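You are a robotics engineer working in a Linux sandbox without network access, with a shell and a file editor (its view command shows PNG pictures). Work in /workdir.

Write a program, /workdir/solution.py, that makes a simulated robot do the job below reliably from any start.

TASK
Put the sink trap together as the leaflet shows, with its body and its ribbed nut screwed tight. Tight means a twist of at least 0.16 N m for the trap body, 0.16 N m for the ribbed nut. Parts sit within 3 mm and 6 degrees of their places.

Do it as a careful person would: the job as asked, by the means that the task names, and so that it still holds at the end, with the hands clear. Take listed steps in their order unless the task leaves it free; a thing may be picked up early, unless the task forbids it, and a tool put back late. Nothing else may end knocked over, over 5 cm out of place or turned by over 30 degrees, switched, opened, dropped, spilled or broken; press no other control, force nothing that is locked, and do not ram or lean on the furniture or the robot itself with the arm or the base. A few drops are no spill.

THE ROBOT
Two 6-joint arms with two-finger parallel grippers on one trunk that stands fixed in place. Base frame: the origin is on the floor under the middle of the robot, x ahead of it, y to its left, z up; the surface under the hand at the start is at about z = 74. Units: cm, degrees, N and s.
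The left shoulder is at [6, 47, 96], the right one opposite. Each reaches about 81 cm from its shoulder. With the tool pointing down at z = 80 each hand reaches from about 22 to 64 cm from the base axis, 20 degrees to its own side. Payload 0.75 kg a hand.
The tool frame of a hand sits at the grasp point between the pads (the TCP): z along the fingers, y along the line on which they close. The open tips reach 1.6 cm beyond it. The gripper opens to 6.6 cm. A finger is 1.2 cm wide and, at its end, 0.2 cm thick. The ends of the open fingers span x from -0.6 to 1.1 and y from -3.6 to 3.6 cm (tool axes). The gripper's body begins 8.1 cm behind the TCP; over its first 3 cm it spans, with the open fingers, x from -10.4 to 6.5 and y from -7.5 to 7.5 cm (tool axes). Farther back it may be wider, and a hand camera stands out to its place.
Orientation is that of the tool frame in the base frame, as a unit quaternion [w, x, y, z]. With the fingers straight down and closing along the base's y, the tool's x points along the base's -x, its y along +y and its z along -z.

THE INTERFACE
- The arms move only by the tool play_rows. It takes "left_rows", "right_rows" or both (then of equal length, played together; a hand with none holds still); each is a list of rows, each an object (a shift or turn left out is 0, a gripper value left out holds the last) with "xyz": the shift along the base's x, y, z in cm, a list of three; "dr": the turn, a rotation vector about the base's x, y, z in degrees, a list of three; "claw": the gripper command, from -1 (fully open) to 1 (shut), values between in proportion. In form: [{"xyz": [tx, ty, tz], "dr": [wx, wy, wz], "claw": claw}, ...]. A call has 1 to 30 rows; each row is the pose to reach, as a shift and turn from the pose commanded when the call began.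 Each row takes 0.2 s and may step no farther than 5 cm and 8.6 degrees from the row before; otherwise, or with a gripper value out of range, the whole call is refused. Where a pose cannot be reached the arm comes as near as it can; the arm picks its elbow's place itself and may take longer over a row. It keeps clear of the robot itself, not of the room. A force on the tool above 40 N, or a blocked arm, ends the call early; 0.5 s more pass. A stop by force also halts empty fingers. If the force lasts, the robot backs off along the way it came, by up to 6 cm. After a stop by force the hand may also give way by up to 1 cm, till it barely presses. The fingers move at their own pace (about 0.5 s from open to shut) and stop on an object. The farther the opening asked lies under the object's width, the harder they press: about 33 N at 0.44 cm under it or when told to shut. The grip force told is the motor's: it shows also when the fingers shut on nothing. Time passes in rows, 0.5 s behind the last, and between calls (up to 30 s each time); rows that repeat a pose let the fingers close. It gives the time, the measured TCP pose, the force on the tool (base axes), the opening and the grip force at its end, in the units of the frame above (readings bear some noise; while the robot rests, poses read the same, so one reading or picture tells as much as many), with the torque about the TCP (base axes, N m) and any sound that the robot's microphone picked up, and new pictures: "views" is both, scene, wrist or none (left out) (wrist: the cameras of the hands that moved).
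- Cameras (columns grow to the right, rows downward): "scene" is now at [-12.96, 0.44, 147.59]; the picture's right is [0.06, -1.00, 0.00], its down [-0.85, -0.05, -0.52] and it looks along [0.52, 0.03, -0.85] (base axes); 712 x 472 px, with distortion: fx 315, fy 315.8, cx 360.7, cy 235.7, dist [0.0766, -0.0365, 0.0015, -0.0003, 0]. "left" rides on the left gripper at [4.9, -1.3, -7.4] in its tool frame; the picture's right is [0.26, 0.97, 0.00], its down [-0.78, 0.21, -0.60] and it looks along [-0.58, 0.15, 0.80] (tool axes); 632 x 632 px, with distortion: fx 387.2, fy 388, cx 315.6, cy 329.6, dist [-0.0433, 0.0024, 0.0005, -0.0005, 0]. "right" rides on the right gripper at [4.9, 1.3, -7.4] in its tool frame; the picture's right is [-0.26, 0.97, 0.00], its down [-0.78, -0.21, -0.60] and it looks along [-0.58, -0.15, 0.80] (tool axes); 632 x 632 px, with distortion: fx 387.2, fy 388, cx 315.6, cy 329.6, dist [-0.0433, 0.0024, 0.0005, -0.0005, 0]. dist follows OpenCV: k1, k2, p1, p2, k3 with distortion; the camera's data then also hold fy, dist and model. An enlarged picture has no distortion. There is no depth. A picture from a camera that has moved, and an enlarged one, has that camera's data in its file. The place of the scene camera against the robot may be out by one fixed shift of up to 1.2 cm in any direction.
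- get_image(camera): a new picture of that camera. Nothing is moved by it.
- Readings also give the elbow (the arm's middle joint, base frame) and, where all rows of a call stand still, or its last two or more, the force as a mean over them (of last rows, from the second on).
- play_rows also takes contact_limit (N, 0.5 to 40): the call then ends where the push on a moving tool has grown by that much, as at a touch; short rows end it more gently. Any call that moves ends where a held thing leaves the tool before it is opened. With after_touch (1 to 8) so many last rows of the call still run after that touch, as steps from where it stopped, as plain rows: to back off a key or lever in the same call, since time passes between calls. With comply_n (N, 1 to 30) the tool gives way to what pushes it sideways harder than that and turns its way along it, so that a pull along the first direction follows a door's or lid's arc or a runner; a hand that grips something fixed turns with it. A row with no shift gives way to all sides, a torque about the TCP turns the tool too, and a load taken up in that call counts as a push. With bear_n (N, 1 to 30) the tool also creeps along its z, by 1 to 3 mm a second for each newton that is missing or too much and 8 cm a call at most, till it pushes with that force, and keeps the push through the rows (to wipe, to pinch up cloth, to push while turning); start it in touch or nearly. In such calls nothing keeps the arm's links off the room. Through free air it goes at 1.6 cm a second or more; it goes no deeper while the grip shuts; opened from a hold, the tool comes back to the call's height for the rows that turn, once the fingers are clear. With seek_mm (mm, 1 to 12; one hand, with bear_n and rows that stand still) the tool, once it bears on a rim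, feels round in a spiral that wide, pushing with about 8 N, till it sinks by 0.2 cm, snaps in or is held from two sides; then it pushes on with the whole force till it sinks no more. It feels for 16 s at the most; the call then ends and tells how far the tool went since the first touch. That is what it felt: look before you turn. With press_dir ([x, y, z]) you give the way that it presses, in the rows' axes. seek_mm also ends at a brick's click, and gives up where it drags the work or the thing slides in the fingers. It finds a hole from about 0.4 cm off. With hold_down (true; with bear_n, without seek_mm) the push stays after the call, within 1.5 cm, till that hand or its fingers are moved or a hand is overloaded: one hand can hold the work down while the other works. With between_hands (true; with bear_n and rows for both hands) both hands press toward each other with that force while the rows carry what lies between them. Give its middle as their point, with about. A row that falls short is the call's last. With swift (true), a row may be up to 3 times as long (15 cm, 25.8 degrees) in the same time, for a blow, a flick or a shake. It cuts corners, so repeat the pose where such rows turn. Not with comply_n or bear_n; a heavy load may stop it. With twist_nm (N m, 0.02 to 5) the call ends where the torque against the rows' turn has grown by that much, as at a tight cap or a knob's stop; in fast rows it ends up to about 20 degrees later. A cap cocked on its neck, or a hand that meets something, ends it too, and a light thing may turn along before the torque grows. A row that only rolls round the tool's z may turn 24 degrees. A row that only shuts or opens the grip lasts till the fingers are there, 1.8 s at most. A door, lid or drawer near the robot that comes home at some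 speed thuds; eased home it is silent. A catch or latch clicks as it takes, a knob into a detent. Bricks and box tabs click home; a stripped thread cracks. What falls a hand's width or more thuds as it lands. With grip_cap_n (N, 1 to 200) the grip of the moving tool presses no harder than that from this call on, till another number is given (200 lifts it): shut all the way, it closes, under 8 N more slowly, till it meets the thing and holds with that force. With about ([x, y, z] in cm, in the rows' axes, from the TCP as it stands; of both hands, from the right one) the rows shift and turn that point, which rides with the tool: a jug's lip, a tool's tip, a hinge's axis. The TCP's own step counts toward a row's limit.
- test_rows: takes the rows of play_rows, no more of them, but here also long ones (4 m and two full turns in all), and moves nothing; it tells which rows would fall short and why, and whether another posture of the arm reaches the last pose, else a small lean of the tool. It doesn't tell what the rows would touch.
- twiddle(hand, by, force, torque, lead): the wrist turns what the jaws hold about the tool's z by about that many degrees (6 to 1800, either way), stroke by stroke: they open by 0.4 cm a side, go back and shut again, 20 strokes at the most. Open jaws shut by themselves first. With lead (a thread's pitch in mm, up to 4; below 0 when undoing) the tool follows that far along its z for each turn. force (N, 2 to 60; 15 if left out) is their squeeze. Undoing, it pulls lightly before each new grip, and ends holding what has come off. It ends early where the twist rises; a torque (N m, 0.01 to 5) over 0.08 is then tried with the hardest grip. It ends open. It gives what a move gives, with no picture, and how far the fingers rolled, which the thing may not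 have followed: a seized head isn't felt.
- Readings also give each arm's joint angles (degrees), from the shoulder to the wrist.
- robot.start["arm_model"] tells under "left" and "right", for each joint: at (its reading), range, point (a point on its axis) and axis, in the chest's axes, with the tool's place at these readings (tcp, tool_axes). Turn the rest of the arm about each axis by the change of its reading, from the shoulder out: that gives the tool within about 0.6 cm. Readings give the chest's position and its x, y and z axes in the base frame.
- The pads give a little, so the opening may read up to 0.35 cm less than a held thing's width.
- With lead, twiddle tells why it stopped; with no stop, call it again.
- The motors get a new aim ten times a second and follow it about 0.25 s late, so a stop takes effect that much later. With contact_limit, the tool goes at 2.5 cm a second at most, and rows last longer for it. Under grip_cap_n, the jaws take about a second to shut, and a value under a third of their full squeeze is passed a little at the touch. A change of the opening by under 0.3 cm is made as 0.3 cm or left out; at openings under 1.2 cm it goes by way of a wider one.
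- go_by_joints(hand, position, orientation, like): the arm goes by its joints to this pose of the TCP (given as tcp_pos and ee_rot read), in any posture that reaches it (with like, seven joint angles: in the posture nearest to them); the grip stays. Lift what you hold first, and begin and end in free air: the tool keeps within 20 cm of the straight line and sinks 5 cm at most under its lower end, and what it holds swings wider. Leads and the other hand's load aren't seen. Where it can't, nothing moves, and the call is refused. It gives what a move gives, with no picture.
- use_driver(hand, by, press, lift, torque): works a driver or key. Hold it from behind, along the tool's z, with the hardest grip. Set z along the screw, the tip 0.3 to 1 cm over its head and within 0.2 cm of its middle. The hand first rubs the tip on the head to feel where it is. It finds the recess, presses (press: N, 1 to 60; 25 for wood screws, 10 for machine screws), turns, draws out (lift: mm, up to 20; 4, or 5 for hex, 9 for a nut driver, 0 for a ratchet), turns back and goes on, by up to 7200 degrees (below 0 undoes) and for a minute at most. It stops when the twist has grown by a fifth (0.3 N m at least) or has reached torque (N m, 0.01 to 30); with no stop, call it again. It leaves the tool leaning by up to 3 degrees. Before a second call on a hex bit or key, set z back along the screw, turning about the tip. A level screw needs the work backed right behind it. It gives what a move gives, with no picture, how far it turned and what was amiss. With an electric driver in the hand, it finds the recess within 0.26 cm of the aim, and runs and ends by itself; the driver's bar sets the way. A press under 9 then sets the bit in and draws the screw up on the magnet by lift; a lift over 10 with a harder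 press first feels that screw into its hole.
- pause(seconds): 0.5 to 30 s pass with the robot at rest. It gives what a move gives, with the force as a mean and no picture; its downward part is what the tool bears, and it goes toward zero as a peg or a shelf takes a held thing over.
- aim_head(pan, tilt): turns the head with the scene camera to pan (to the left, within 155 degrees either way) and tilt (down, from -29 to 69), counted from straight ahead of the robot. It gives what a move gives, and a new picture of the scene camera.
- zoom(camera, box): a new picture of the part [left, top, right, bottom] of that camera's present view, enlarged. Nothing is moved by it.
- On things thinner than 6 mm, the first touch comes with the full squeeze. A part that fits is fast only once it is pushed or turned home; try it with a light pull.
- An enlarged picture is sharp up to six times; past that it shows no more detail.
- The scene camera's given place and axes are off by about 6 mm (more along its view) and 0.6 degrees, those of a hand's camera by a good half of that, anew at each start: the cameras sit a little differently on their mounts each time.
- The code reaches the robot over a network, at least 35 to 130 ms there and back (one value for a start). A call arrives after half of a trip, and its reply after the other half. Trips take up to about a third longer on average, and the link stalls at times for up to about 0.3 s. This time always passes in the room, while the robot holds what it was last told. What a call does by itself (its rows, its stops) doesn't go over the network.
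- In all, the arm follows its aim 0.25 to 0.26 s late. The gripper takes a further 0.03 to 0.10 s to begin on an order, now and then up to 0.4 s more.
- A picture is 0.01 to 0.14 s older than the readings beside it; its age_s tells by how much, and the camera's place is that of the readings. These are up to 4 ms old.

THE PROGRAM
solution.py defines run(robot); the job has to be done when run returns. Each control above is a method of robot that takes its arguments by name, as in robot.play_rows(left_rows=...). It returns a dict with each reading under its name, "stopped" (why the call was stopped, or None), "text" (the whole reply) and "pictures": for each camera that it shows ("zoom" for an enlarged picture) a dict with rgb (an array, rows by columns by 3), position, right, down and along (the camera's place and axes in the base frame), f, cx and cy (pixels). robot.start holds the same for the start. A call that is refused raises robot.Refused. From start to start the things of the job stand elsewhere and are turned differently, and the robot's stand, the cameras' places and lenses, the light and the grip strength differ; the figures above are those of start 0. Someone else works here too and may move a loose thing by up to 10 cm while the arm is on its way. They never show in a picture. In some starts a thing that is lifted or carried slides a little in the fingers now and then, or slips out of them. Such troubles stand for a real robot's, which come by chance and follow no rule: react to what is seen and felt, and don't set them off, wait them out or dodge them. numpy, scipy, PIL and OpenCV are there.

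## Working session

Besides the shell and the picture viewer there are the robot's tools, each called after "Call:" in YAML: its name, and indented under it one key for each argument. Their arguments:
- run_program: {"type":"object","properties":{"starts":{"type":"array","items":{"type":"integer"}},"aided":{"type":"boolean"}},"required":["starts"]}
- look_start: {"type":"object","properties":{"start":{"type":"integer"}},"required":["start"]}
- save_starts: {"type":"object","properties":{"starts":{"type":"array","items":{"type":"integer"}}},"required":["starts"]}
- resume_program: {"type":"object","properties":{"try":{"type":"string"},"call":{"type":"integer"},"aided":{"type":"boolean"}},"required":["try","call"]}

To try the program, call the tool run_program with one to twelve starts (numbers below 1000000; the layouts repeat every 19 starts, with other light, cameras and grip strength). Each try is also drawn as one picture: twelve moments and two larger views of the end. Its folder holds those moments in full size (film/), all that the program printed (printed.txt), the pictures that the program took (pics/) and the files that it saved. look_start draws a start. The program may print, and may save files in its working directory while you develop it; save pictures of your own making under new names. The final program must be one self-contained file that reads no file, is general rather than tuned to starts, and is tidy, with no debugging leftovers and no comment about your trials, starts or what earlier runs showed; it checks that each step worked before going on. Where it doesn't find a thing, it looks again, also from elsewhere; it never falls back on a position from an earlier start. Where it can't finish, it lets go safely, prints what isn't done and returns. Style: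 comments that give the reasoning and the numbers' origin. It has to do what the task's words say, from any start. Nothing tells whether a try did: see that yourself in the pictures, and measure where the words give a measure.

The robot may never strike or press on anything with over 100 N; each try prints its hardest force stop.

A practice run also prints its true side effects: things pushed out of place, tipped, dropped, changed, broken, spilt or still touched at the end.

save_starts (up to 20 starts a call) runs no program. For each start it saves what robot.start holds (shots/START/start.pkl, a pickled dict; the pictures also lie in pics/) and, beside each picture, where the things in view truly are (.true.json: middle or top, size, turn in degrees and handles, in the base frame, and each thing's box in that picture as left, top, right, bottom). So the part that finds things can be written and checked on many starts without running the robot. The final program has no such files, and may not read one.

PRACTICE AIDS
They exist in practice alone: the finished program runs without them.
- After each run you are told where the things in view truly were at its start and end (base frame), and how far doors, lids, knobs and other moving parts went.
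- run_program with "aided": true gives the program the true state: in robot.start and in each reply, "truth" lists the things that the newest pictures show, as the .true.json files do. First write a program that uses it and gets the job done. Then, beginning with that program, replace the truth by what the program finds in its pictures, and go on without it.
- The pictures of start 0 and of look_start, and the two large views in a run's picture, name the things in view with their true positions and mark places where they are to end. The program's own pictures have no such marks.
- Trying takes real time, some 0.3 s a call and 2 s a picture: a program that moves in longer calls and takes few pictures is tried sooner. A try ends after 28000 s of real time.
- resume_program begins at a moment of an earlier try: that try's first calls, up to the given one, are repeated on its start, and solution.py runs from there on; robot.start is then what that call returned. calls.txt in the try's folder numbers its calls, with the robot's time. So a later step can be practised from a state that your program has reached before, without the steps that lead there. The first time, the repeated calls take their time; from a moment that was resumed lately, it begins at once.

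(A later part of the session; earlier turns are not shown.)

```bash
cd /workdir; cat src/e_arm.py src/g_plan.py
```

```text
# ------------------------------------------------------------------------------------------
# Moving.  The joints are waist, shoulder, elbow, forearm roll, wrist pitch and tool roll.
# ------------------------------------------------------------------------------------------
UPPER_ARM, FOREARM, HAND, CRANK = 30.59, 30.0, 19.97, 11.23     # from the robot's arm_model
# Inside the joints' ranges, and clear of the stretched elbow and the straight wrist.
LOWEST = np.array([-170, -95, 24, -168, 12, -172])
HIGHEST = np.array([170, 66, 170, 168, 120, 172])
MIRRORED = np.array([1, 0, 0, 1, 0, 1])     # the left arm reads these joints the other way round
SHOULDER, ROLL = np.eye(6)[[1, 5]]


class Arm:
    """One arm.  Its poses and angles are the true ones as far as they are known, not the read."""

    def __init__(self, robot, side, belief):
        self.robot, self.side, self.belief = robot, side, belief
        self.sign = 1 if side == "left" else -1
        self.shoulder = np.array(robot.start["chest position"]) + [6, 47 * self.sign, 0]
        self.offset = belief.add(Angles(), [1.0, 1.5, 1.5, 2.5, 2.5, 2.5])      # true less read
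        self.note(robot.start)
        self.command = self.read.copy()     # the angles that the robot is commanding
        self.slack = 0.1                    # the waist's friction as a shift of the tool; it is learnt
        self.load = None                    # the part that it holds
        self.parking = pose([30, 38 * self.sign, 107], DOWN)     # hides none of the board
        self.parked = False
        self.other = self.stopped = None

    def note(self, reply):
        def reading(name):
            return reply[f"{self.side}_{name}"]
        w, x, y, z = reading("ee_rot")
        axes = Rotation.from_quat([x, y, z, w]).as_matrix()
        # The angles and the quaternion are rounded to 0.1 degree and the place to 0.1 mm;
        # together they give the angles several times finer.
        self.posture = list(reading("joint angles"))
        told = np.delete(self.posture, 2) * np.where(MIRRORED, -self.sign, 1)
        tool, weights = self.tool(told), np.array([[8.0]] * 3 + [[1.0]] * 3)
        miss = np.r_[reading("tcp_pos") - tool[:3, 3], turn_of(axes @ tool[:3, :3].T)]
        slope = self.jacobian(told, tool[:3, 3]) * weights
        self.read = told + np.linalg.solve(slope.T @ slope + np.eye(6), slope.T @ (miss * weights[:, 0]))
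        self.read_pose = self.tool(self.read)
        self.force = np.array(reply.get(f"{self.side}_mean force", reading("force")), float)
        self.twist = -axes[:, 2] @ reading("torque")        # what the roll joint alone bears
        self.width = reading("gripper_width")

    def chain(self, angles):
        """The tool's pose, and each joint's axis and a point on it."""
        waist = yaw(angles[0])
        fore = waist @ pitch(angles[1] + angles[2])
        rolled = fore @ yaw(angles[3])
        tool = rolled @ pitch(angles[4]) @ yaw(angles[5])
        elbow = self.shoulder + UPPER_ARM * (waist @ pitch(angles[1] + CRANK))[:, 2]
        wrist = elbow + FOREARM * fore[:, 2]
        return (pose(wrist + HAND * tool[:, 2], tool),
                np.array([UP, waist[:, 1], waist[:, 1], fore[:, 2], rolled[:, 1], tool[:, 2]]),
                np.array([self.shoulder, self.shoulder, elbow, wrist, wrist, wrist]))

    def tool(self, angles):
        return self.chain(angles)[0]

    def solve(self, tool):
        """The angles for a pose of the tool, elbow up; out of reach, those of the stretched arm."""
        to_wrist = tool[:3, 3] - HAND * tool[:3, 2] - self.shoulder
        bend = np.arccos(min((to_wrist @ to_wrist - UPPER_ARM ** 2 - FOREARM ** 2)
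                             / (2 * UPPER_ARM * FOREARM), 1.0))
        waist = bearing(to_wrist)
        shoulder = np.degrees(np.arctan2(length(to_wrist[:2]), to_wrist[2]) - np.arctan2(
            FOREARM * np.sin(bend), UPPER_ARM + FOREARM * np.cos(bend))) - CRANK
        elbow = np.degrees(bend) + CRANK
        rest = (yaw(waist) @ pitch(shoulder + elbow)).T @ tool[:3, :3]
        return np.r_[waist, shoulder, elbow, np.degrees([np.arctan2(rest[1, 2], rest[0, 2]),
                                                         np.arccos(np.clip(rest[2, 2], -1, 1)),
                                                         np.arctan2(rest[2, 1], -rest[2, 0])])]

    def freedom(self, angles):
        """How many degrees the angles are from the nearest limit."""
        read = angles - self.offset.value
        return min((read - LOWEST).min(), (HIGHEST - read).min())

    @property
    def angles(self):
        return self.read + self.offset.value

    @property
    def pose(self):
        return self.tool(self.angles)

    def jacobian(self, angles, point):
        _, axes, origins = self.chain(angles)
        return np.r_[np.radians(np.cross(axes, point - origins)).T, axes.T]

    def slope(self, point, size):
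        result = np.zeros((6, size))
        result[:, self.offset.slot] = self.jacobian(self.angles, point)
        return result

    def call(self, control, **arguments):
        try:
            reply = control(**arguments)
        except self.robot.Refused as refusal:
            self.stopped = f"refused: {refusal}"
            return
        self.stopped = reply.get("stopped")
        self.note(reply)
        self.other.note(reply)

    def play(self, rows, **options):
        self.call(self.robot.play_rows, **{f"{self.side}_rows": rows}, **options)
        if self.stopped:
            self.settle()

    def send(self, commands, **options):
        """Command a list of angles, in rows that the robot takes.  False if it stopped early."""
        before, chain = self.read, [self.command]
        for command in commands:
            step = inverse(self.tool(chain[-1])) @ self.tool(command)
            count = int(max(length(step[:3, 3]) / 4.5, length(turn_of(step[:3, :3])) / 8)) + 1
            chain += list(np.linspace(chain[-1], command, count + 1)[1:])
        self.command = chain[-1]
        for first in range(0, len(chain) - 1, 30):
            start, *poses = [self.tool(command) for command in chain[first:first + 31]]
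            self.play([{"xyz": (at[:3, 3] - start[:3, 3]).tolist(),
                        "dr": turn_of(at[:3, :3] @ start[:3, :3].T).tolist()} for at in poses], **options)
            if self.stopped:
                break
        # The offsets change a little with posture.
        self.belief.loosen(self.offset, 0.01 * np.sqrt(np.abs(self.read - before)[:3].sum()))
        return not self.stopped

    def settle(self):
        """Rows count from a commanded pose that the robot doesn't tell at the start or after a
        stop.  This sets it outright, to what holds the arm where it is."""
        self.command, stopped = self.read + self.lead(self.read, 0), self.stopped
        tool = self.tool(self.command)
        self.call(self.robot.go_by_joints, hand=self.side, like=self.posture, position=tool[:3, 3].tolist(),
                  orientation=np.roll(Rotation.from_matrix(tool[:3, :3]).as_quat(), 1).tolist())
        self.stopped = stopped

    def lead(self, angles, ways):
        """By how much the command has to lie beyond joints that turn these ways (-1 to 1).  The
        sag and the friction were measured by coming to many postures from both sides."""
        reach = length((self.chain(angles)[2][3] - self.shoulder)[:2])
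        sideways = np.prod(np.sin(np.radians(angles[3:5])))
        sag = np.array([0, 0.03 * reach, 0.33, -0.38 * sideways, 0.06, 0])
        return np.array([0.18, 0.27 + 0.019 * reach, 0.36, 0.18, 0.3, 0.2]) * ways - sag

    def follow(self, path, sinking=False, **options):
        """Go through a list of angles.  The command leads each moving joint by its friction, so
        that the joint itself keeps to the path.  In the end the lead is taken back, or the joint
        would creep on; with sinking, the joints that will lower the tool keep theirs."""
        goals = np.array(path) - self.offset.value
        ways = np.clip(np.diff(np.r_[[self.read], goals], axis=0) / 0.03, -1, 1)
        ways[-1] = np.clip((goals[-1] - np.r_[[self.read], goals][-4:][0]) / 0.03, -1, 1)
        kept = ways[-1] * sinking * (np.abs(self.sinking(path[-1])) > 0.1)
        commands = [goal + self.lead(goal, way) for goal, way in zip(goals, ways)]
        done = self.send(commands + commands[-1:] + [goals[-1] + self.lead(goals[-1], kept)], **options)
        if done and np.abs(self.read - goals[-1]).max() > 2.5:      # it is held up, or out of reach
            self.settle()
            self.stopped, done = "it fell short", False
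        return done

    def sinking(self, angles):
        """How the joints turn for each cm that the tool sinks."""
        return self.solve(pose(-UP) @ self.tool(angles)) - angles

    def run_up(self, tool):
        """The end of a path that arrives with the joints already turning as they do in sinking."""
        end = self.solve(tool)
        back = np.clip(5 * self.sinking(end), -0.6, 0.6)
        return [end - back * share for share in (1, 1, 0.67, 0.33, 0)]

    def shift(self, steps, **options):
        """Rows that only shift: they scatter by 0.3 mm, rows that also turn by three times that."""
        self.command = self.solve(pose(steps[-1]) @ self.tool(self.command))
        self.play([{"xyz": [float(x) for x in step]} for step in steps], **options)

    def as_read(self, step):
        """The shift that has to be commanded for a true one."""
        change = np.linalg.solve(self.jacobian(self.angles, self.pose[:3, 3]), np.r_[step, 0, 0, 0])
        return (self.jacobian(self.read, self.read_pose[:3, 3]) @ change)[:3]

    def behind(self):
        """How far the tool stays above where its command would sink it in free air.  Each cm of
        that is a push of about 10 N; friction alone accounts for up to 4 mm."""
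        ways = np.sign(self.sinking(self.angles))
        return self.read_pose[2, 3] - self.tool(self.command - self.lead(self.read, ways))[2, 3]

    def glide(self, goal, point, within=0.03):
        """Sink in steps till a point of the tool frame is at goal, steering sideways on the way.
        Returns False if the tool comes to bear on something before."""
        free = np.clip(self.force[2], 4, 6)         # what the joints' friction alone reads as
        for _ in range(30):
            here = apply(self.pose, point)
            miss = goal - here
            if miss[2] > -0.08:
                return True
            outward = heading(self.angles[0])
            across = np.cross(UP, outward)
            sideways = miss @ across * (abs(miss @ across) > within)
            # Outward it is steered by the elbow, which answers at once only while it is turning.
            gain = 0.7 * min(1.0, abs(self.sinking(self.angles)[2]) / 0.8)
            step = gain * (miss @ outward) * outward + sideways * across
            step[2] = min(max(miss[2], np.clip(0.4 * miss[2], -1.0, -0.25)), -0.12)
            # The waist rests amid its friction; a brief extra shift takes it to the edge and over.
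            nudge = across * np.sign(sideways) * self.slack
            step = self.as_read(step)
            self.shift([0.5 * step + nudge, step + nudge, step + nudge, step])
            overshoot = ((apply(self.pose, point) - here) @ across - sideways) * np.sign(sideways)
            self.slack = float(np.clip(self.slack - 0.25 * overshoot, 0.03, 0.25))
            if self.stopped or self.behind() > (0.15 if self.force[2] > free + 4 else 0.8):
                break
        return False

    def sidestep(self, goal, point):
        """Shift on the level till a point of the tool frame is at goal, or just past it."""
        way = unit((goal - apply(self.pose, point)) * [1, 1, 0])
        for _ in range(6):
            miss = (goal - apply(self.pose, point)) @ way
            if miss < 0.04:
                break
            step, nudge = self.as_read(0.8 * miss * way), self.slack * way
            self.shift([0.5 * step + nudge, step + nudge, step + nudge, step])

    def rock(self, point, vector, drop):
        """Turn slowly about a point of the tool frame while that sinks a little.  The command is
        only added to, since coming to it anew would put the tool up to 3 mm off in height."""
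        start = self.pose
        path = np.array([self.solve(about(apply(start, point), share * vector, -share * drop * UP) @ start)
                         for share in np.linspace(0.05, 1, 20)]) - self.angles
        nudge = (self.lead(self.read, np.sign(path[-1])) - self.lead(self.read, 0)) * MIRRORED
        self.send([*(self.command + path + nudge), self.command + path[-1] + nudge, self.command + path[-1]])

    def push(self, force):
        """What the command needs on top to press the upright tool down with a force.  Shoulder
        and elbow give 4.6 and 4 N m for each degree by which they are held back."""
        levers = np.degrees(self.jacobian(self.angles, self.pose[:3, 3])[2]) / 100
        return -force * levers * [0, 1 / 4.6, 1 / 4.0, 0, 0, 0]

    def by_joints(self, start, end):
        """A path that turns all joints evenly, starting and ending gently."""
        far = length(self.tool(end)[:3, 3] - self.tool(start)[:3, 3])
        count = int(max(far / 2.2, np.abs(end - start).max() / 4.5)) + 2
        return [start + (end - start) * (1 - np.cos(np.pi * i / count)) / 2 for i in range(1, count + 1)]

    def straight(self, start, end, step=0.8):
        """A path on which the tool goes in a straight line between two poses."""
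        shift, vector = end[:3, 3] - start[:3, 3], turn_of(end[:3, :3] @ start[:3, :3].T)
        count = int(max(length(shift) / step, length(vector) / 4)) + 1
        return [self.solve(about(start[:3, 3], vector * i / count, shift * i / count) @ start)
                for i in range(1, count + 1)]

    def open_to(self, width):
        self.play([{"claw": float(np.clip(1 - 2 * width / WIDEST, -1, 1))}] * 3)


# ------------------------------------------------------------------------------------------
# Planning: grips and routes that keep clear of everything.
# ------------------------------------------------------------------------------------------
PINCH = np.array([0.35, 0.0, 1.15])     # the middle of the fingertips, in the tool frame
# Where each part is gripped: its width there and the height on its axis.
GRIPS = {BOWL: (5.8, 3.0), BASKET: (1.0, 6.0), SEAL: (0.34, 0.4), BODY: (3.94, 6.9), PIPE: (3.2, 5.0),
         WASHER: (0.31, 0.66), NUT: (4.92, 1.3), SOCKET: (5.44, 3.5), GRID: (6.0, 1.6), STOPPER: (1.8, 2.6)}
# The rubber rings squash and slide out of a grip across them, so they are pinched by the wall,
# at this radius, and as high up as will hold them.
WALLS = {SEAL: 2.73, WASHER: 1.8}
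Plan = collections.namedtuple("Plan", "cost arm grip goal", defaults=(np.inf, None, None, None))


def grips(shape, at):
    """The grips on a part at a pose, as (cost, tool in the part's frame), in groups that differ
    by a turn about its axis.  The fingers point downward and close nearly on the level."""
    up = at[2, :3]
    slants = (0, 10, 20, 30) if shape in RINGS else (0, 15, 25, 35, 45, 55, 65, 75, 90, 115, 135)
    # Slanted by some 28 degrees, the hand's camera looks under the part at what it goes onto.
    liked = 8 if shape in RINGS else 28
    for slant in sorted({*slants, *np.negative(slants) * (shape not in RINGS)}, key=lambda s: abs(s - liked)):
        for wall in (1, -1) if shape in RINGS else (0,):
            group = []
            for side in bearing(up) + np.arange(0, 360, 15):
                axes = yaw(side) @ pitch(-slant) @ DOWN
                if up @ axes[:, 2] < -0.4 and abs(up @ axes[:, 1]) < 0.4:
                    place = GRIPS[shape][1] * UP + wall * WALLS.get(shape, 0) * axes[:, 1]
                    cost = abs(abs(slant) - liked) / 20 + 0.6 * (slant < 0) + 4 * abs(up @ axes[:, 1])
                    group.append((cost, pose(place - axes @ PINCH, axes)))
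            yield group


def spins(at):
    return [at @ pose(axes=yaw(angle)) for angle in range(0, 360, 15)]


def opening(shape):
    return min(GRIPS[shape][0] + (1.0 if shape in RINGS else 2.2), WIDEST)


def hand(width):
    return fingers_at(width) + [(PALM, np.eye(4))]


def skin(members, at):
    return np.concatenate([apply(at @ place, shape.skin) for shape, place in members])


def gap(members, at, points):
    """From some shapes at a pose to the nearest of some points (3 cm if it is farther)."""
    local, least = apply(inverse(at), points), 3.0
    for shape, place in members:
        near = local[np.square(local - apply(place, shape.centre)).sum(1) < (shape.size + 3) ** 2]
        for solid in shape.solids if len(near) else ():
            least = min(least, solid.distance(apply(inverse(place @ solid.frame), near)).min())
    return least


class Room:
    """All that an arm has to keep clear of, as things stand.  The fingers may come right up to
    the parts that are at hand, and those that are gone don't count."""

    def __init__(self, world, arm, at_hand=(), gone=()):
        self.world, self.arm = world, arm
        held = world.with_riders(arm.load) if arm.load else []
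        parts = [part for part in world.parts.values() if (part.found or part.fitted) and part not in held]
        links = arm.other.chain(arm.other.angles)[2]
        rods = np.r_[np.linspace(links[1], links[2], 12), np.linspace(links[2], links[3], 12)]
        self.points = np.concatenate(
            [skin(part.members, part.pose) for part in parts if part not in (*at_hand, *gone)]
            + [skin(hand(arm.other.width), arm.other.pose)]
            + world.bars * (not at_hand or at_hand[0].shape not in RINGS)
            + [rods + 4 * way for way in np.r_[np.eye(3), -np.eye(3)]])
        self.near = np.concatenate([np.zeros((0, 3))] + [skin(part.members, part.pose) for part in at_hand])
        # The leaflet leans back by 30 degrees from 2 cm behind the board, or behind a part that
        # lies there; the wall is 17 cm to the right; the robot's deck and its arms' bases are near.
        (_, right), (far, _) = world.board
        foot = max([far + 1.5] + [skin(part.members, part.pose)[:, 0].max() + 1 for part in parts])
        self.furniture = [Block([(foot + x + 0.45 * z, y, TABLE + z) for x in (0, 50)
                                 for y in (-90, 90) for z in (0, 30)]),
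                          box((-50, 150), (right - 60, right - 16), (0, 200)),
                          box((-50, 17.5), (-90, 90), (0, 83.5)),
                          box((-10, 16), (37, 57), (0, 100)), box((-10, 16), (-57, -37), (0, 100))]

    def clearance(self, angles, width, load=()):
        """The least gap round the forearm, the hand and its load.  The fingertips and the load may
        come down to the ground, so their height counts 1 cm more."""
        tool, _, (_, _, elbow, wrist, _, _) = self.arm.chain(angles)
        palm, rest = skin([(PALM, np.eye(4))], tool), skin(fingers_at(width) + list(load), tool)
        along = np.clip((self.points - elbow) @ unit(wrist - elbow), 0, FOREARM)
        forearm = np.linalg.norm(self.points - elbow - np.outer(along, unit(wrist - elbow)), axis=1).min() - 4
        return min(palm[:, 2].min() - BOARD, (rest[:, 2] - self.world.level(rest, 1)).min() + 1, forearm,
                   gap(hand(width) + list(load), tool, self.points),
                   *[piece.distance(np.r_[palm[::3], rest[::3]]).min() for piece in self.furniture])

    def cost(self, tool):
        """How awkward a pose is for the arm: near a limit, or with the forearm rolled, which brings
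        more joints and their friction into a fine move.  The waist steers best, so the fingers
        had better close across the arm."""
        angles = self.arm.solve(tool)
        freedom = self.arm.freedom(angles)
        return np.inf if freedom < 0 else (4 * max(0, 1 - freedom / 12) ** 2 + (angles[3] / 60) ** 2
                                           + 0.4 * abs(tool[:3, 1] @ heading(angles[0])))

    def best(self, choices, width, lift, bound=np.inf):
        """Of some (cost, tool pose, load, anything) the cheapest cost and its last item, once the
        arm and the clearance are counted, there and on the way down from lift cm higher."""
        best = (bound, None)
        priced = [(cost + self.cost(tool), tool, *rest) for cost, tool, *rest in choices]
        for cost, tool, load, item in sorted(priced, key=lambda choice: choice[0]):
            if cost >= best[0]:
                break
            cost += 0.5 * self.cost(pose(lift * UP) @ tool)
            room = 3.0
            for at in [pose(share * lift * UP) @ tool for share in (0, 0.3, 1)]:
                if cost < best[0] and room > 0.4:
                    room = min(room, self.clearance(self.arm.solve(at), width, load),
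                               gap([(PALM, np.eye(4))], at, self.near),
                               20 * gap(fingers_at(width), at, self.near))
            cost += 4 * max(0, 1.3 - room) + 0.3 * max(0, 2.5 - room)
            if room > 0.4 and cost < best[0]:
                best = (cost, item)
        return best if best[1] is not None else (np.inf, None)

    def route(self, goal, width, load):
        """A path by the joints to some angles, raised by the shoulder just where it has to be."""
        arm = self.arm
        path = np.array([arm.angles] + arm.by_joints(arm.angles, goal))
        places = np.array([arm.tool(angles)[:3, 3] for angles in path])
        gone = np.r_[0, np.cumsum(np.linalg.norm(np.diff(places, axis=0), axis=1)
                                  + 0.2 * np.abs(np.diff(path[:, 3:], axis=0)).max(1))]
        # 2 cm of room covers the corners that the joints cut; the two ends may have less.
        first, last = (self.clearance(angles, width, load) for angles in path[[0, -1]])
        if last < 0:
            return None
        wanted = np.minimum(2.0, np.minimum(first + 0.4 * gone, last + 0.4 * (gone[-1] - gone)) - 0.05)
        lifts = np.zeros(len(path))
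        while True:
            smooth = (lifts - 1.2 * np.abs(gone[:, None] - gone)).max(1)
            raised = path - np.outer(smooth, SHOULDER)
            tight = [i for i, angles in enumerate(raised) if self.clearance(angles, width, load) < wanted[i]]
            if not tight:
                break
            lifts[tight] = smooth[tight] + 2
            if lifts.max() > 40:
                return None
        corners = [path[0], *raised, path[-1]]
        return [step for a, b in zip(corners, corners[1:])
                for step in np.linspace(a, b, int(abs(b[1] - a[1]) / 3) + 2)[1:]
                ] if smooth.any() else list(path[1:])


class Planner(World):
    def plan(self, part, start, goals, lift, bound=np.inf):
        """The best arm and grip to take a part from a pose to one of some goals: on the board, or
        on the trap, coming down from lift cm above."""
        stand_in, gone = Part(part.shape, self.riders(part)), self.with_riders(part)
        stand_in.local, best, width = start, Plan(bound), opening(part.shape)
        # A ring that hangs on a tube is taken above the rim, or the tube would be pinched with it.
        floor = apply(part.carrier.pose, part.carrier.shape.height * UP)[2] + 0.4 if (
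            part.carrier and part.shape in RINGS) else 0
        for arm in self.arms:
            here = Room(self, arm, [stand_in] + self.trap() * bool(part.carrier), gone)
            there = Room(self, arm, self.trap() * bool(lift), gone)
            for group in grips(part.shape, start):
                cost, grip = here.best([(cost, start @ grip, (), grip) for cost, grip in group
                                        if apply(start @ grip, PINCH)[2] > floor], width, 4, best.cost)
                if grip is not None:
                    load = [(shape, inverse(grip) @ at) for shape, at in stand_in.members]
                    cost, goal = there.best([(cost, goal @ grip, load, goal) for goal in goals],
                                            width, lift or 3, best.cost)
                    best = best if goal is None else Plan(cost, arm, grip, goal)
        return best if best.arm else Plan()

    def elbow_room(self, place, part):
        """The gaps on the level from a place to the other parts, and to the bars."""
        clouds = [skin(other.members, other.pose) for other in self.parts.values()
                  if other.found and other not in self.with_riders(part)]
        return [np.array([np.linalg.norm((cloud - place)[:, :2], axis=1).min() for cloud in group])
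                for group in (clouds, self.bars)]

    def reaches(self, place):
        return np.array([length((place - arm.shoulder)[:2]) for arm in self.arms])

    def site_cost(self, place):
        """How poor a place is for building the trap.  An upright hand reaches the nut up to 57 cm
        from its shoulder, a slanted one the top up to 63; a hand needs some 9 cm beside the trap."""
        parts, bars = self.elbow_room(place, self.parts[BOWL])
        reaches = self.reaches(place)
        return (np.square(np.maximum(reaches - 54, 0)).sum() / 25 + 5 * max(reaches.min() - 56.5, 0)
                + np.square(np.maximum(9 - parts, 0)).sum() / 5 + 5 * np.maximum(4.5 - bars, 0).sum()
                + 100 * (parts < 4).sum())

    def clearings(self, part):
        """Poses in which a part can be set down, with room round it and well within reach."""
        def crowding(place):
            parts, bars = self.elbow_room(place, part)
            room = np.r_[parts, bars + 2, length((place - self.site)[:2]) - 5].min() - part.shape.size
            return 3 * max(0, 4 - room)
        free = [(crowding(place), self.reaches(place), place) for place in self.places(2.5, -1.5 - part.shape.size)]
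        places = []
        for whose in ([0], [1], [0, 1]) * 2:        # 44 cm from a shoulder is the most comfortable
            cost, _, place = min(free, key=lambda entry: entry[0] + np.abs(entry[1][whose] - 44).max() / 6)
            free = [entry for entry in free if length(entry[2] - place) > 5]
            places.append((cost, place))
        for cost, place in places:
            towards = bearing(self.arms[np.argmin(self.reaches(place))].shoulder - place)
            for axes, lies in [(axes, abs(axes[2, 2]) < 0.5) for axes, _ in attitudes(part.shape) if axes[2, 2] > -0.5]:
                # One that lies is easiest to stand up with its top towards the arm.
                for side in (0, -50, 50) if lies else (0,):
                    at = resting(part.shape, yaw(towards + side - bearing(axes[:, 2])) @ axes, place)
                    yield cost, [at] if lies and part.shape is BODY else spins(at)

    def relay(self, part, goals=None, lift=0, bound=np.inf):
        """The best way to set a part down elsewhere, so that it can go on to some goals."""
        best = Plan(bound)
        for cost, stops in sorted(self.clearings(part), key=lambda entry: entry[0]):
            first = self.plan(part, part.pose, stops, 0, best.cost - cost)
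            if first.arm:
                cost += first.cost
                cost += self.plan(part, first.goal, goals, lift, best.cost - cost).cost if goals else 0
                best = min(best, first._replace(cost=cost), key=lambda plan: plan.cost)
        return best if best.arm else Plan()
```

```bash
cd /workdir; cat src/h_hands.py
```

```text
# ------------------------------------------------------------------------------------------
# Handling: looking, picking up and putting down.
# ------------------------------------------------------------------------------------------
# How far things may have strayed since they were last seen, the likely case first: a part on the
# board, and one in the fingers (it slides along the pads, and turns about the line between them).
NUDGES = ([0.05, 0.05, 0.01, 0.1, 0.1, 0.5], [0.6, 0.6, 0.3, 4, 4, 8])
SLIDES = ([0.08, 0.01, 0.08, 0.3, 1.5, 0.3], [0.5, 0.05, 0.5, 3, 10, 3])


def corners(points, margin):
    return np.array(list(itertools.product(*zip(points.min(0) - margin, points.max(0) + margin))))


def fits_width(arm, shape):
    """Are the fingers shut on this part?  The pads give by up to 0.35 cm."""
    return max(GRIPS[shape][0] - 0.5, 0.06) < arm.width < GRIPS[shape][0] + (0.12 if shape in RINGS else 0.3)


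class Hands(Planner):
    def load_of(self, arm):
        return [(shape, arm.load.local @ at) for shape, at in self.riders(arm.load)] if arm.load else []

    def move(self, arm, path, sinking=False):
        arm.parked = False
        if not arm.follow(path, sinking):
            raise Trouble(f"the {arm.side} arm was stopped ({arm.stopped})")

    def go(self, arm, tool, sinking=False):
        """Take the tool to a pose by a clear route."""
        end = arm.run_up(tool) if sinking else [arm.solve(tool)]
        if arm.freedom(end[-1]) < -4:
            raise Trouble("a pose is out of reach")
        path = Room(self, arm).route(end[0], arm.width, self.load_of(arm))
        if path is not None:
            self.move(arm, path + end[1:], sinking)
        elif arm.other.parked or arm.other.load:
            raise Trouble("there is no clear way for the arm")
        else:
            self.park(arm.other)
            self.go(arm, tool, sinking)

    def park(self, arm):
        if not arm.parked:
            self.go(arm, arm.parking)
            arm.parked = True

    def withdraw(self, arm, height=None):
        """Rise straight up: by a height, or till the hand and its load are over all beside them."""
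        if height is None:
            lowest = skin(fingers_at(arm.width) + self.load_of(arm), arm.pose)[:, 2].min()
            points = Room(self, arm).points
            beside = points[np.linalg.norm((points - apply(arm.pose, PINCH))[:, :2], axis=1) < 4.5]
            height = np.clip(beside[:, 2].max(initial=0) + 1.2 - lowest, 2, 11)
        self.move(arm, arm.straight(arm.pose, pose(height * UP) @ arm.pose))

    def observe_from(self, arm, point):
        """Put an idle hand's camera where it sees a point from the side, as nearly across the other
        camera's view as may be.  A hand that turns over the point sweeps a circle of 13 cm."""
        room, choices = Room(self, arm), []
        # The point is to show 10 degrees under the picture's middle, below the fingers.
        ray = arm.camera.local[:3, :3] @ unit([0, 0.18, 1])
        for side, slant, far in itertools.product(range(-45, 46, 15), (10, 20, 30, 40), (28, 32, 36)):
            axes = yaw(bearing(point - arm.shoulder) + side) @ pitch(-slant) @ DOWN
            tool = pose(point - axes @ (ray * far + arm.camera.local[:3, 3]), axes)
            apart = abs(wrap(bearing(axes @ ray) - bearing(point - arm.other.camera.pose[:3, 3])))
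            choices.append((abs(apart - 90) / 30 + (40 - slant) / 20 + far / 10 + 0.3 * room.cost(tool), tool))
        for cost, tool in sorted(choices, key=lambda choice: choice[0]):
            sight = np.linspace(apply(tool, arm.camera.local[:3, 3]), point - 4 * UP, 30)[:-6]
            if (cost < np.inf and room.clearance(arm.solve(tool), arm.width) > 2.5
                    and min(piece.distance(sight).min() for piece in room.furniture) > 0.5
                    and np.linalg.norm((skin(hand(arm.width), tool) - point)[:, :2], axis=1).min() > 14.5):
                self.go(arm, tool)
                return True
        return False

    def sight(self, views, part, spreads, hinge=None):
        """Measure a part, granting it ever more freedom till it is seen."""
        for spread in spreads:
            self.belief.loosen(part, spread, hinge)
            if any([self.measure(view, part) for view in views]):
                return True
        return False

    def look_round(self, view):
        """Measure all that stands well inside a view, the nearest first.  Returns who wasn't there.
        While the arm's errors are large a wrong first fit would spoil all the others, so it is
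        taken back unless most of them bear it out."""
        middles = {part: apply(part.pose, part.pivot) for part in self.parts.values() if part.found and not part.carrier}
        parts = sorted((part for part in middles if view.off_middle(middles[part]) < 0.9),
                       key=lambda part: length(middles[part] - view.place))
        before = self.belief.copy()
        for first in range(len(parts)):
            there = {part: self.measure(view, part) for part in parts[first:] + parts[:first]}
            absent = [part for part in parts if there[part] is False]
            if sum(map(bool, there.values())) > len(absent):
                return [part for part in absent if length(middles[part] - view.place) < 35]
            self.belief.revert(before)
        return []

    def calibrate(self, arm):
        """The arm's offsets and its camera's mount are learnt from safely above the parts."""
        (near, right), (_, left) = self.board
        arm.open_to(WIDEST)
        self.measure(self.picture(arm.camera), arm.fingers)
        for x, y, z, side, slant in ((12, 20, 95, -35, 15), (14, 6, 93, -55, 30), (16, 26, 92, 20, 5)):
            tool = pose([near + x, (left + right) / 2 + y * arm.sign, z], yaw(side * arm.sign) @ pitch(-slant) @ DOWN)
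            if arm.freedom(arm.solve(tool)) > 3:
                self.go(arm, tool)
                view = self.picture(arm.camera)
                self.look_round(view)
                self.measure(view, arm.fingers)
        self.park(arm)

    def missing(self):
        return [part for part in self.parts.values() if not part.found and not part.carrier]

    def survey(self):
        """With the arms out of the way, see that each thing is where it was, and find what isn't."""
        for arm in self.arms:
            self.park(arm)
        views = self.tiles()
        for part in self.parts.values():
            if part.found and not part.carrier:
                self.belief.loosen(part, [0.1, 0.1, 0, 0, 0, 0])
                there = self.measure(min(views, key=lambda view: view.off_middle(part.pose[:3, 3])), part)
                # What only a hand's camera could make out isn't expected to show from here.
                part.found = there is not False or part.finder is not self.scene
        self.search(views, self.missing())

    def comb(self, part):
        """Search for a part with the hands' cameras, over the board and the table round it."""
        x, y = self.board.mean(0)
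        for arm in sorted(self.arms, key=lambda arm: length(arm.shoulder - part.pose[:3, 3])):
            for aside in (12, 34):
                if not part.found and self.observe_from(arm, np.array([x, y + aside * arm.sign, BOARD])):
                    view = self.picture(arm.camera)
                    for other in self.look_round(view):
                        other.found = other.fitted
                    self.search([view], self.missing(), margin=12, least=0.38)
            self.park(arm)
        if not part.found:
            self.search(self.tiles(), [part], margin=12)

    def pick(self, part, plan):
        """Look from a little way back and from just above, sink round the part, shut and lift."""
        arm, shape = plan.arm, part.shape
        arm.open_to(opening(shape))
        for back, over, spare in ((5, 2.5, 1.2), (0, 1.3, 0.2)):
            tool = part.pose @ plan.grip @ pose([0, 0, -back])
            points, room = apply(part.pose, shape.skin), Room(self, arm)
            least = max(points[:, 2].max() + over - apply(tool, PINCH)[2], 0)
            hovers = [pose((least + more) * UP) @ tool for more in range(12)]
            self.go(arm, next((at for at in hovers if room.clearance(arm.solve(at), arm.width) > spare), hovers[0]),
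                    sinking=True)
            if not self.sight([self.picture(arm.camera, corners(points, 1 + back / 5))], part, NUDGES):
                part.found, part.carrier = False, None
                raise Trouble(f"the {shape.name} isn't where it was")
        mark = apply(part.pose @ plan.grip, PINCH)
        arm.glide(mark, PINCH, within=0.06)
        if length(apply(arm.pose, PINCH) - mark) > 0.5:
            raise Trouble(f"the hand met something at the {shape.name}")
        self.close(arm, part)
        self.withdraw(arm)
        if not self.watch(arm, [arm.camera]):
            raise Trouble(f"the {shape.name} isn't seen in the fingers")

    def close(self, arm, part):
        arm.open_to(0.0)
        if not fits_width(arm, part.shape):
            raise Trouble(f"the fingers didn't get the {part.shape.name}")
        # The fingers centre the part, and a ring's far side tips up by some 5 degrees.
        local = inverse(arm.pose) @ part.pose
        aside = apply(local, GRIPS[part.shape][1] * UP)[1]
        local[1, 3] += np.sign(aside) * WALLS.get(part.shape, 0) - aside
        spread = [0.15, 0.05, 0.15, 1.5, 2.5, 1.5]
        if part.shape in RINGS:
            local, spread = about(PINCH, [-5 * np.sign(aside), 0, 0]) @ local, [0.15, 0.05, 0.1, 4, 3, 3]
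        part.local, part.carrier, arm.load = local, arm, part
        self.belief.forget(part, spread, PINCH)

    def watch(self, arm, cameras, points=()):
        """Measure the load.  Returns the views, which also show some points, if it was seen."""
        part = arm.load
        if not fits_width(arm, part.shape):
            raise Trouble(f"the {part.shape.name} slipped out of the fingers")
        region = np.array([*corners(apply(part.pose, part.shape.skin), 0.7), *points])
        views = [self.picture(camera, region) for camera in cameras]
        return views if self.sight(views, part, SLIDES, PINCH) else None

    def release(self, arm, support=None):
        part, at = arm.load, arm.load.pose
        arm.open_to(opening(part.shape))
        part.local = inverse(support.pose) @ at if support else at
        part.carrier, arm.load = support, None
        self.belief.forget(part, [0.2, 0.2, 0.1, 2, 2, 3])

    def put_down(self, arm, goal):
        """Set the load down on the board, by touch."""
        part = arm.load
        self.go(arm, pose(3 * UP) @ goal @ inverse(part.local), sinking=True)
        seen = self.watch(arm, [arm.camera])
        tool = goal @ inverse(part.local)
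        self.move(arm, arm.run_up(pose(2 * UP) @ tool), sinking=True)
        arm.glide(apply(tool, PINCH) - (0.15 if seen else 1.0) * UP, PINCH, within=0.2)
        self.release(arm)
        part.local = pose((part.pose[:3, 3] - goal[:3, 3]) * [1, 1, 0]) @ goal
        self.belief.forget(part, [0.3, 0.3, *self.spread(part, goal)[2:5], 5])
        self.withdraw(arm)
        part.found = self.sight([self.picture(arm.camera)], part, NUDGES)

    def shift(self, part, plan):
        if not plan.arm:
            raise Trouble(f"there is no way to move the {part.shape.name}")
        self.pick(part, plan)
        self.put_down(plan.arm, plan.goal)

    def put_away(self, arm):
        """Set the load down wherever the grip that the hand has allows."""
        part, room, load = arm.load, Room(self, arm), self.load_of(arm)
        choices = [(cost, goal @ inverse(part.local), load, goal) for cost, goals in self.clearings(part)
                   for goal in goals]
        _, goal = room.best(choices, opening(part.shape), 3)
        if goal is None:
            raise Trouble(f"there is no place for the {part.shape.name}")
        self.put_down(arm, goal)

    def free(self, arm, anywhere):
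        """Get a hand empty and clear after a mishap; if need be it sets its load down where it is."""
        arm.settle()
        part = arm.load
        if part and fits_width(arm, part.shape):
            if not anywhere:
                self.withdraw(arm)
                return self.put_away(arm)
            arm.glide(apply(arm.pose, PINCH) * [1, 1, 0] + TABLE * UP, PINCH, within=0.5)
        if part:
            self.release(arm)
            part.found = False
        if not arm.parked:
            arm.open_to(arm.width + 2)
            self.withdraw(arm)
```

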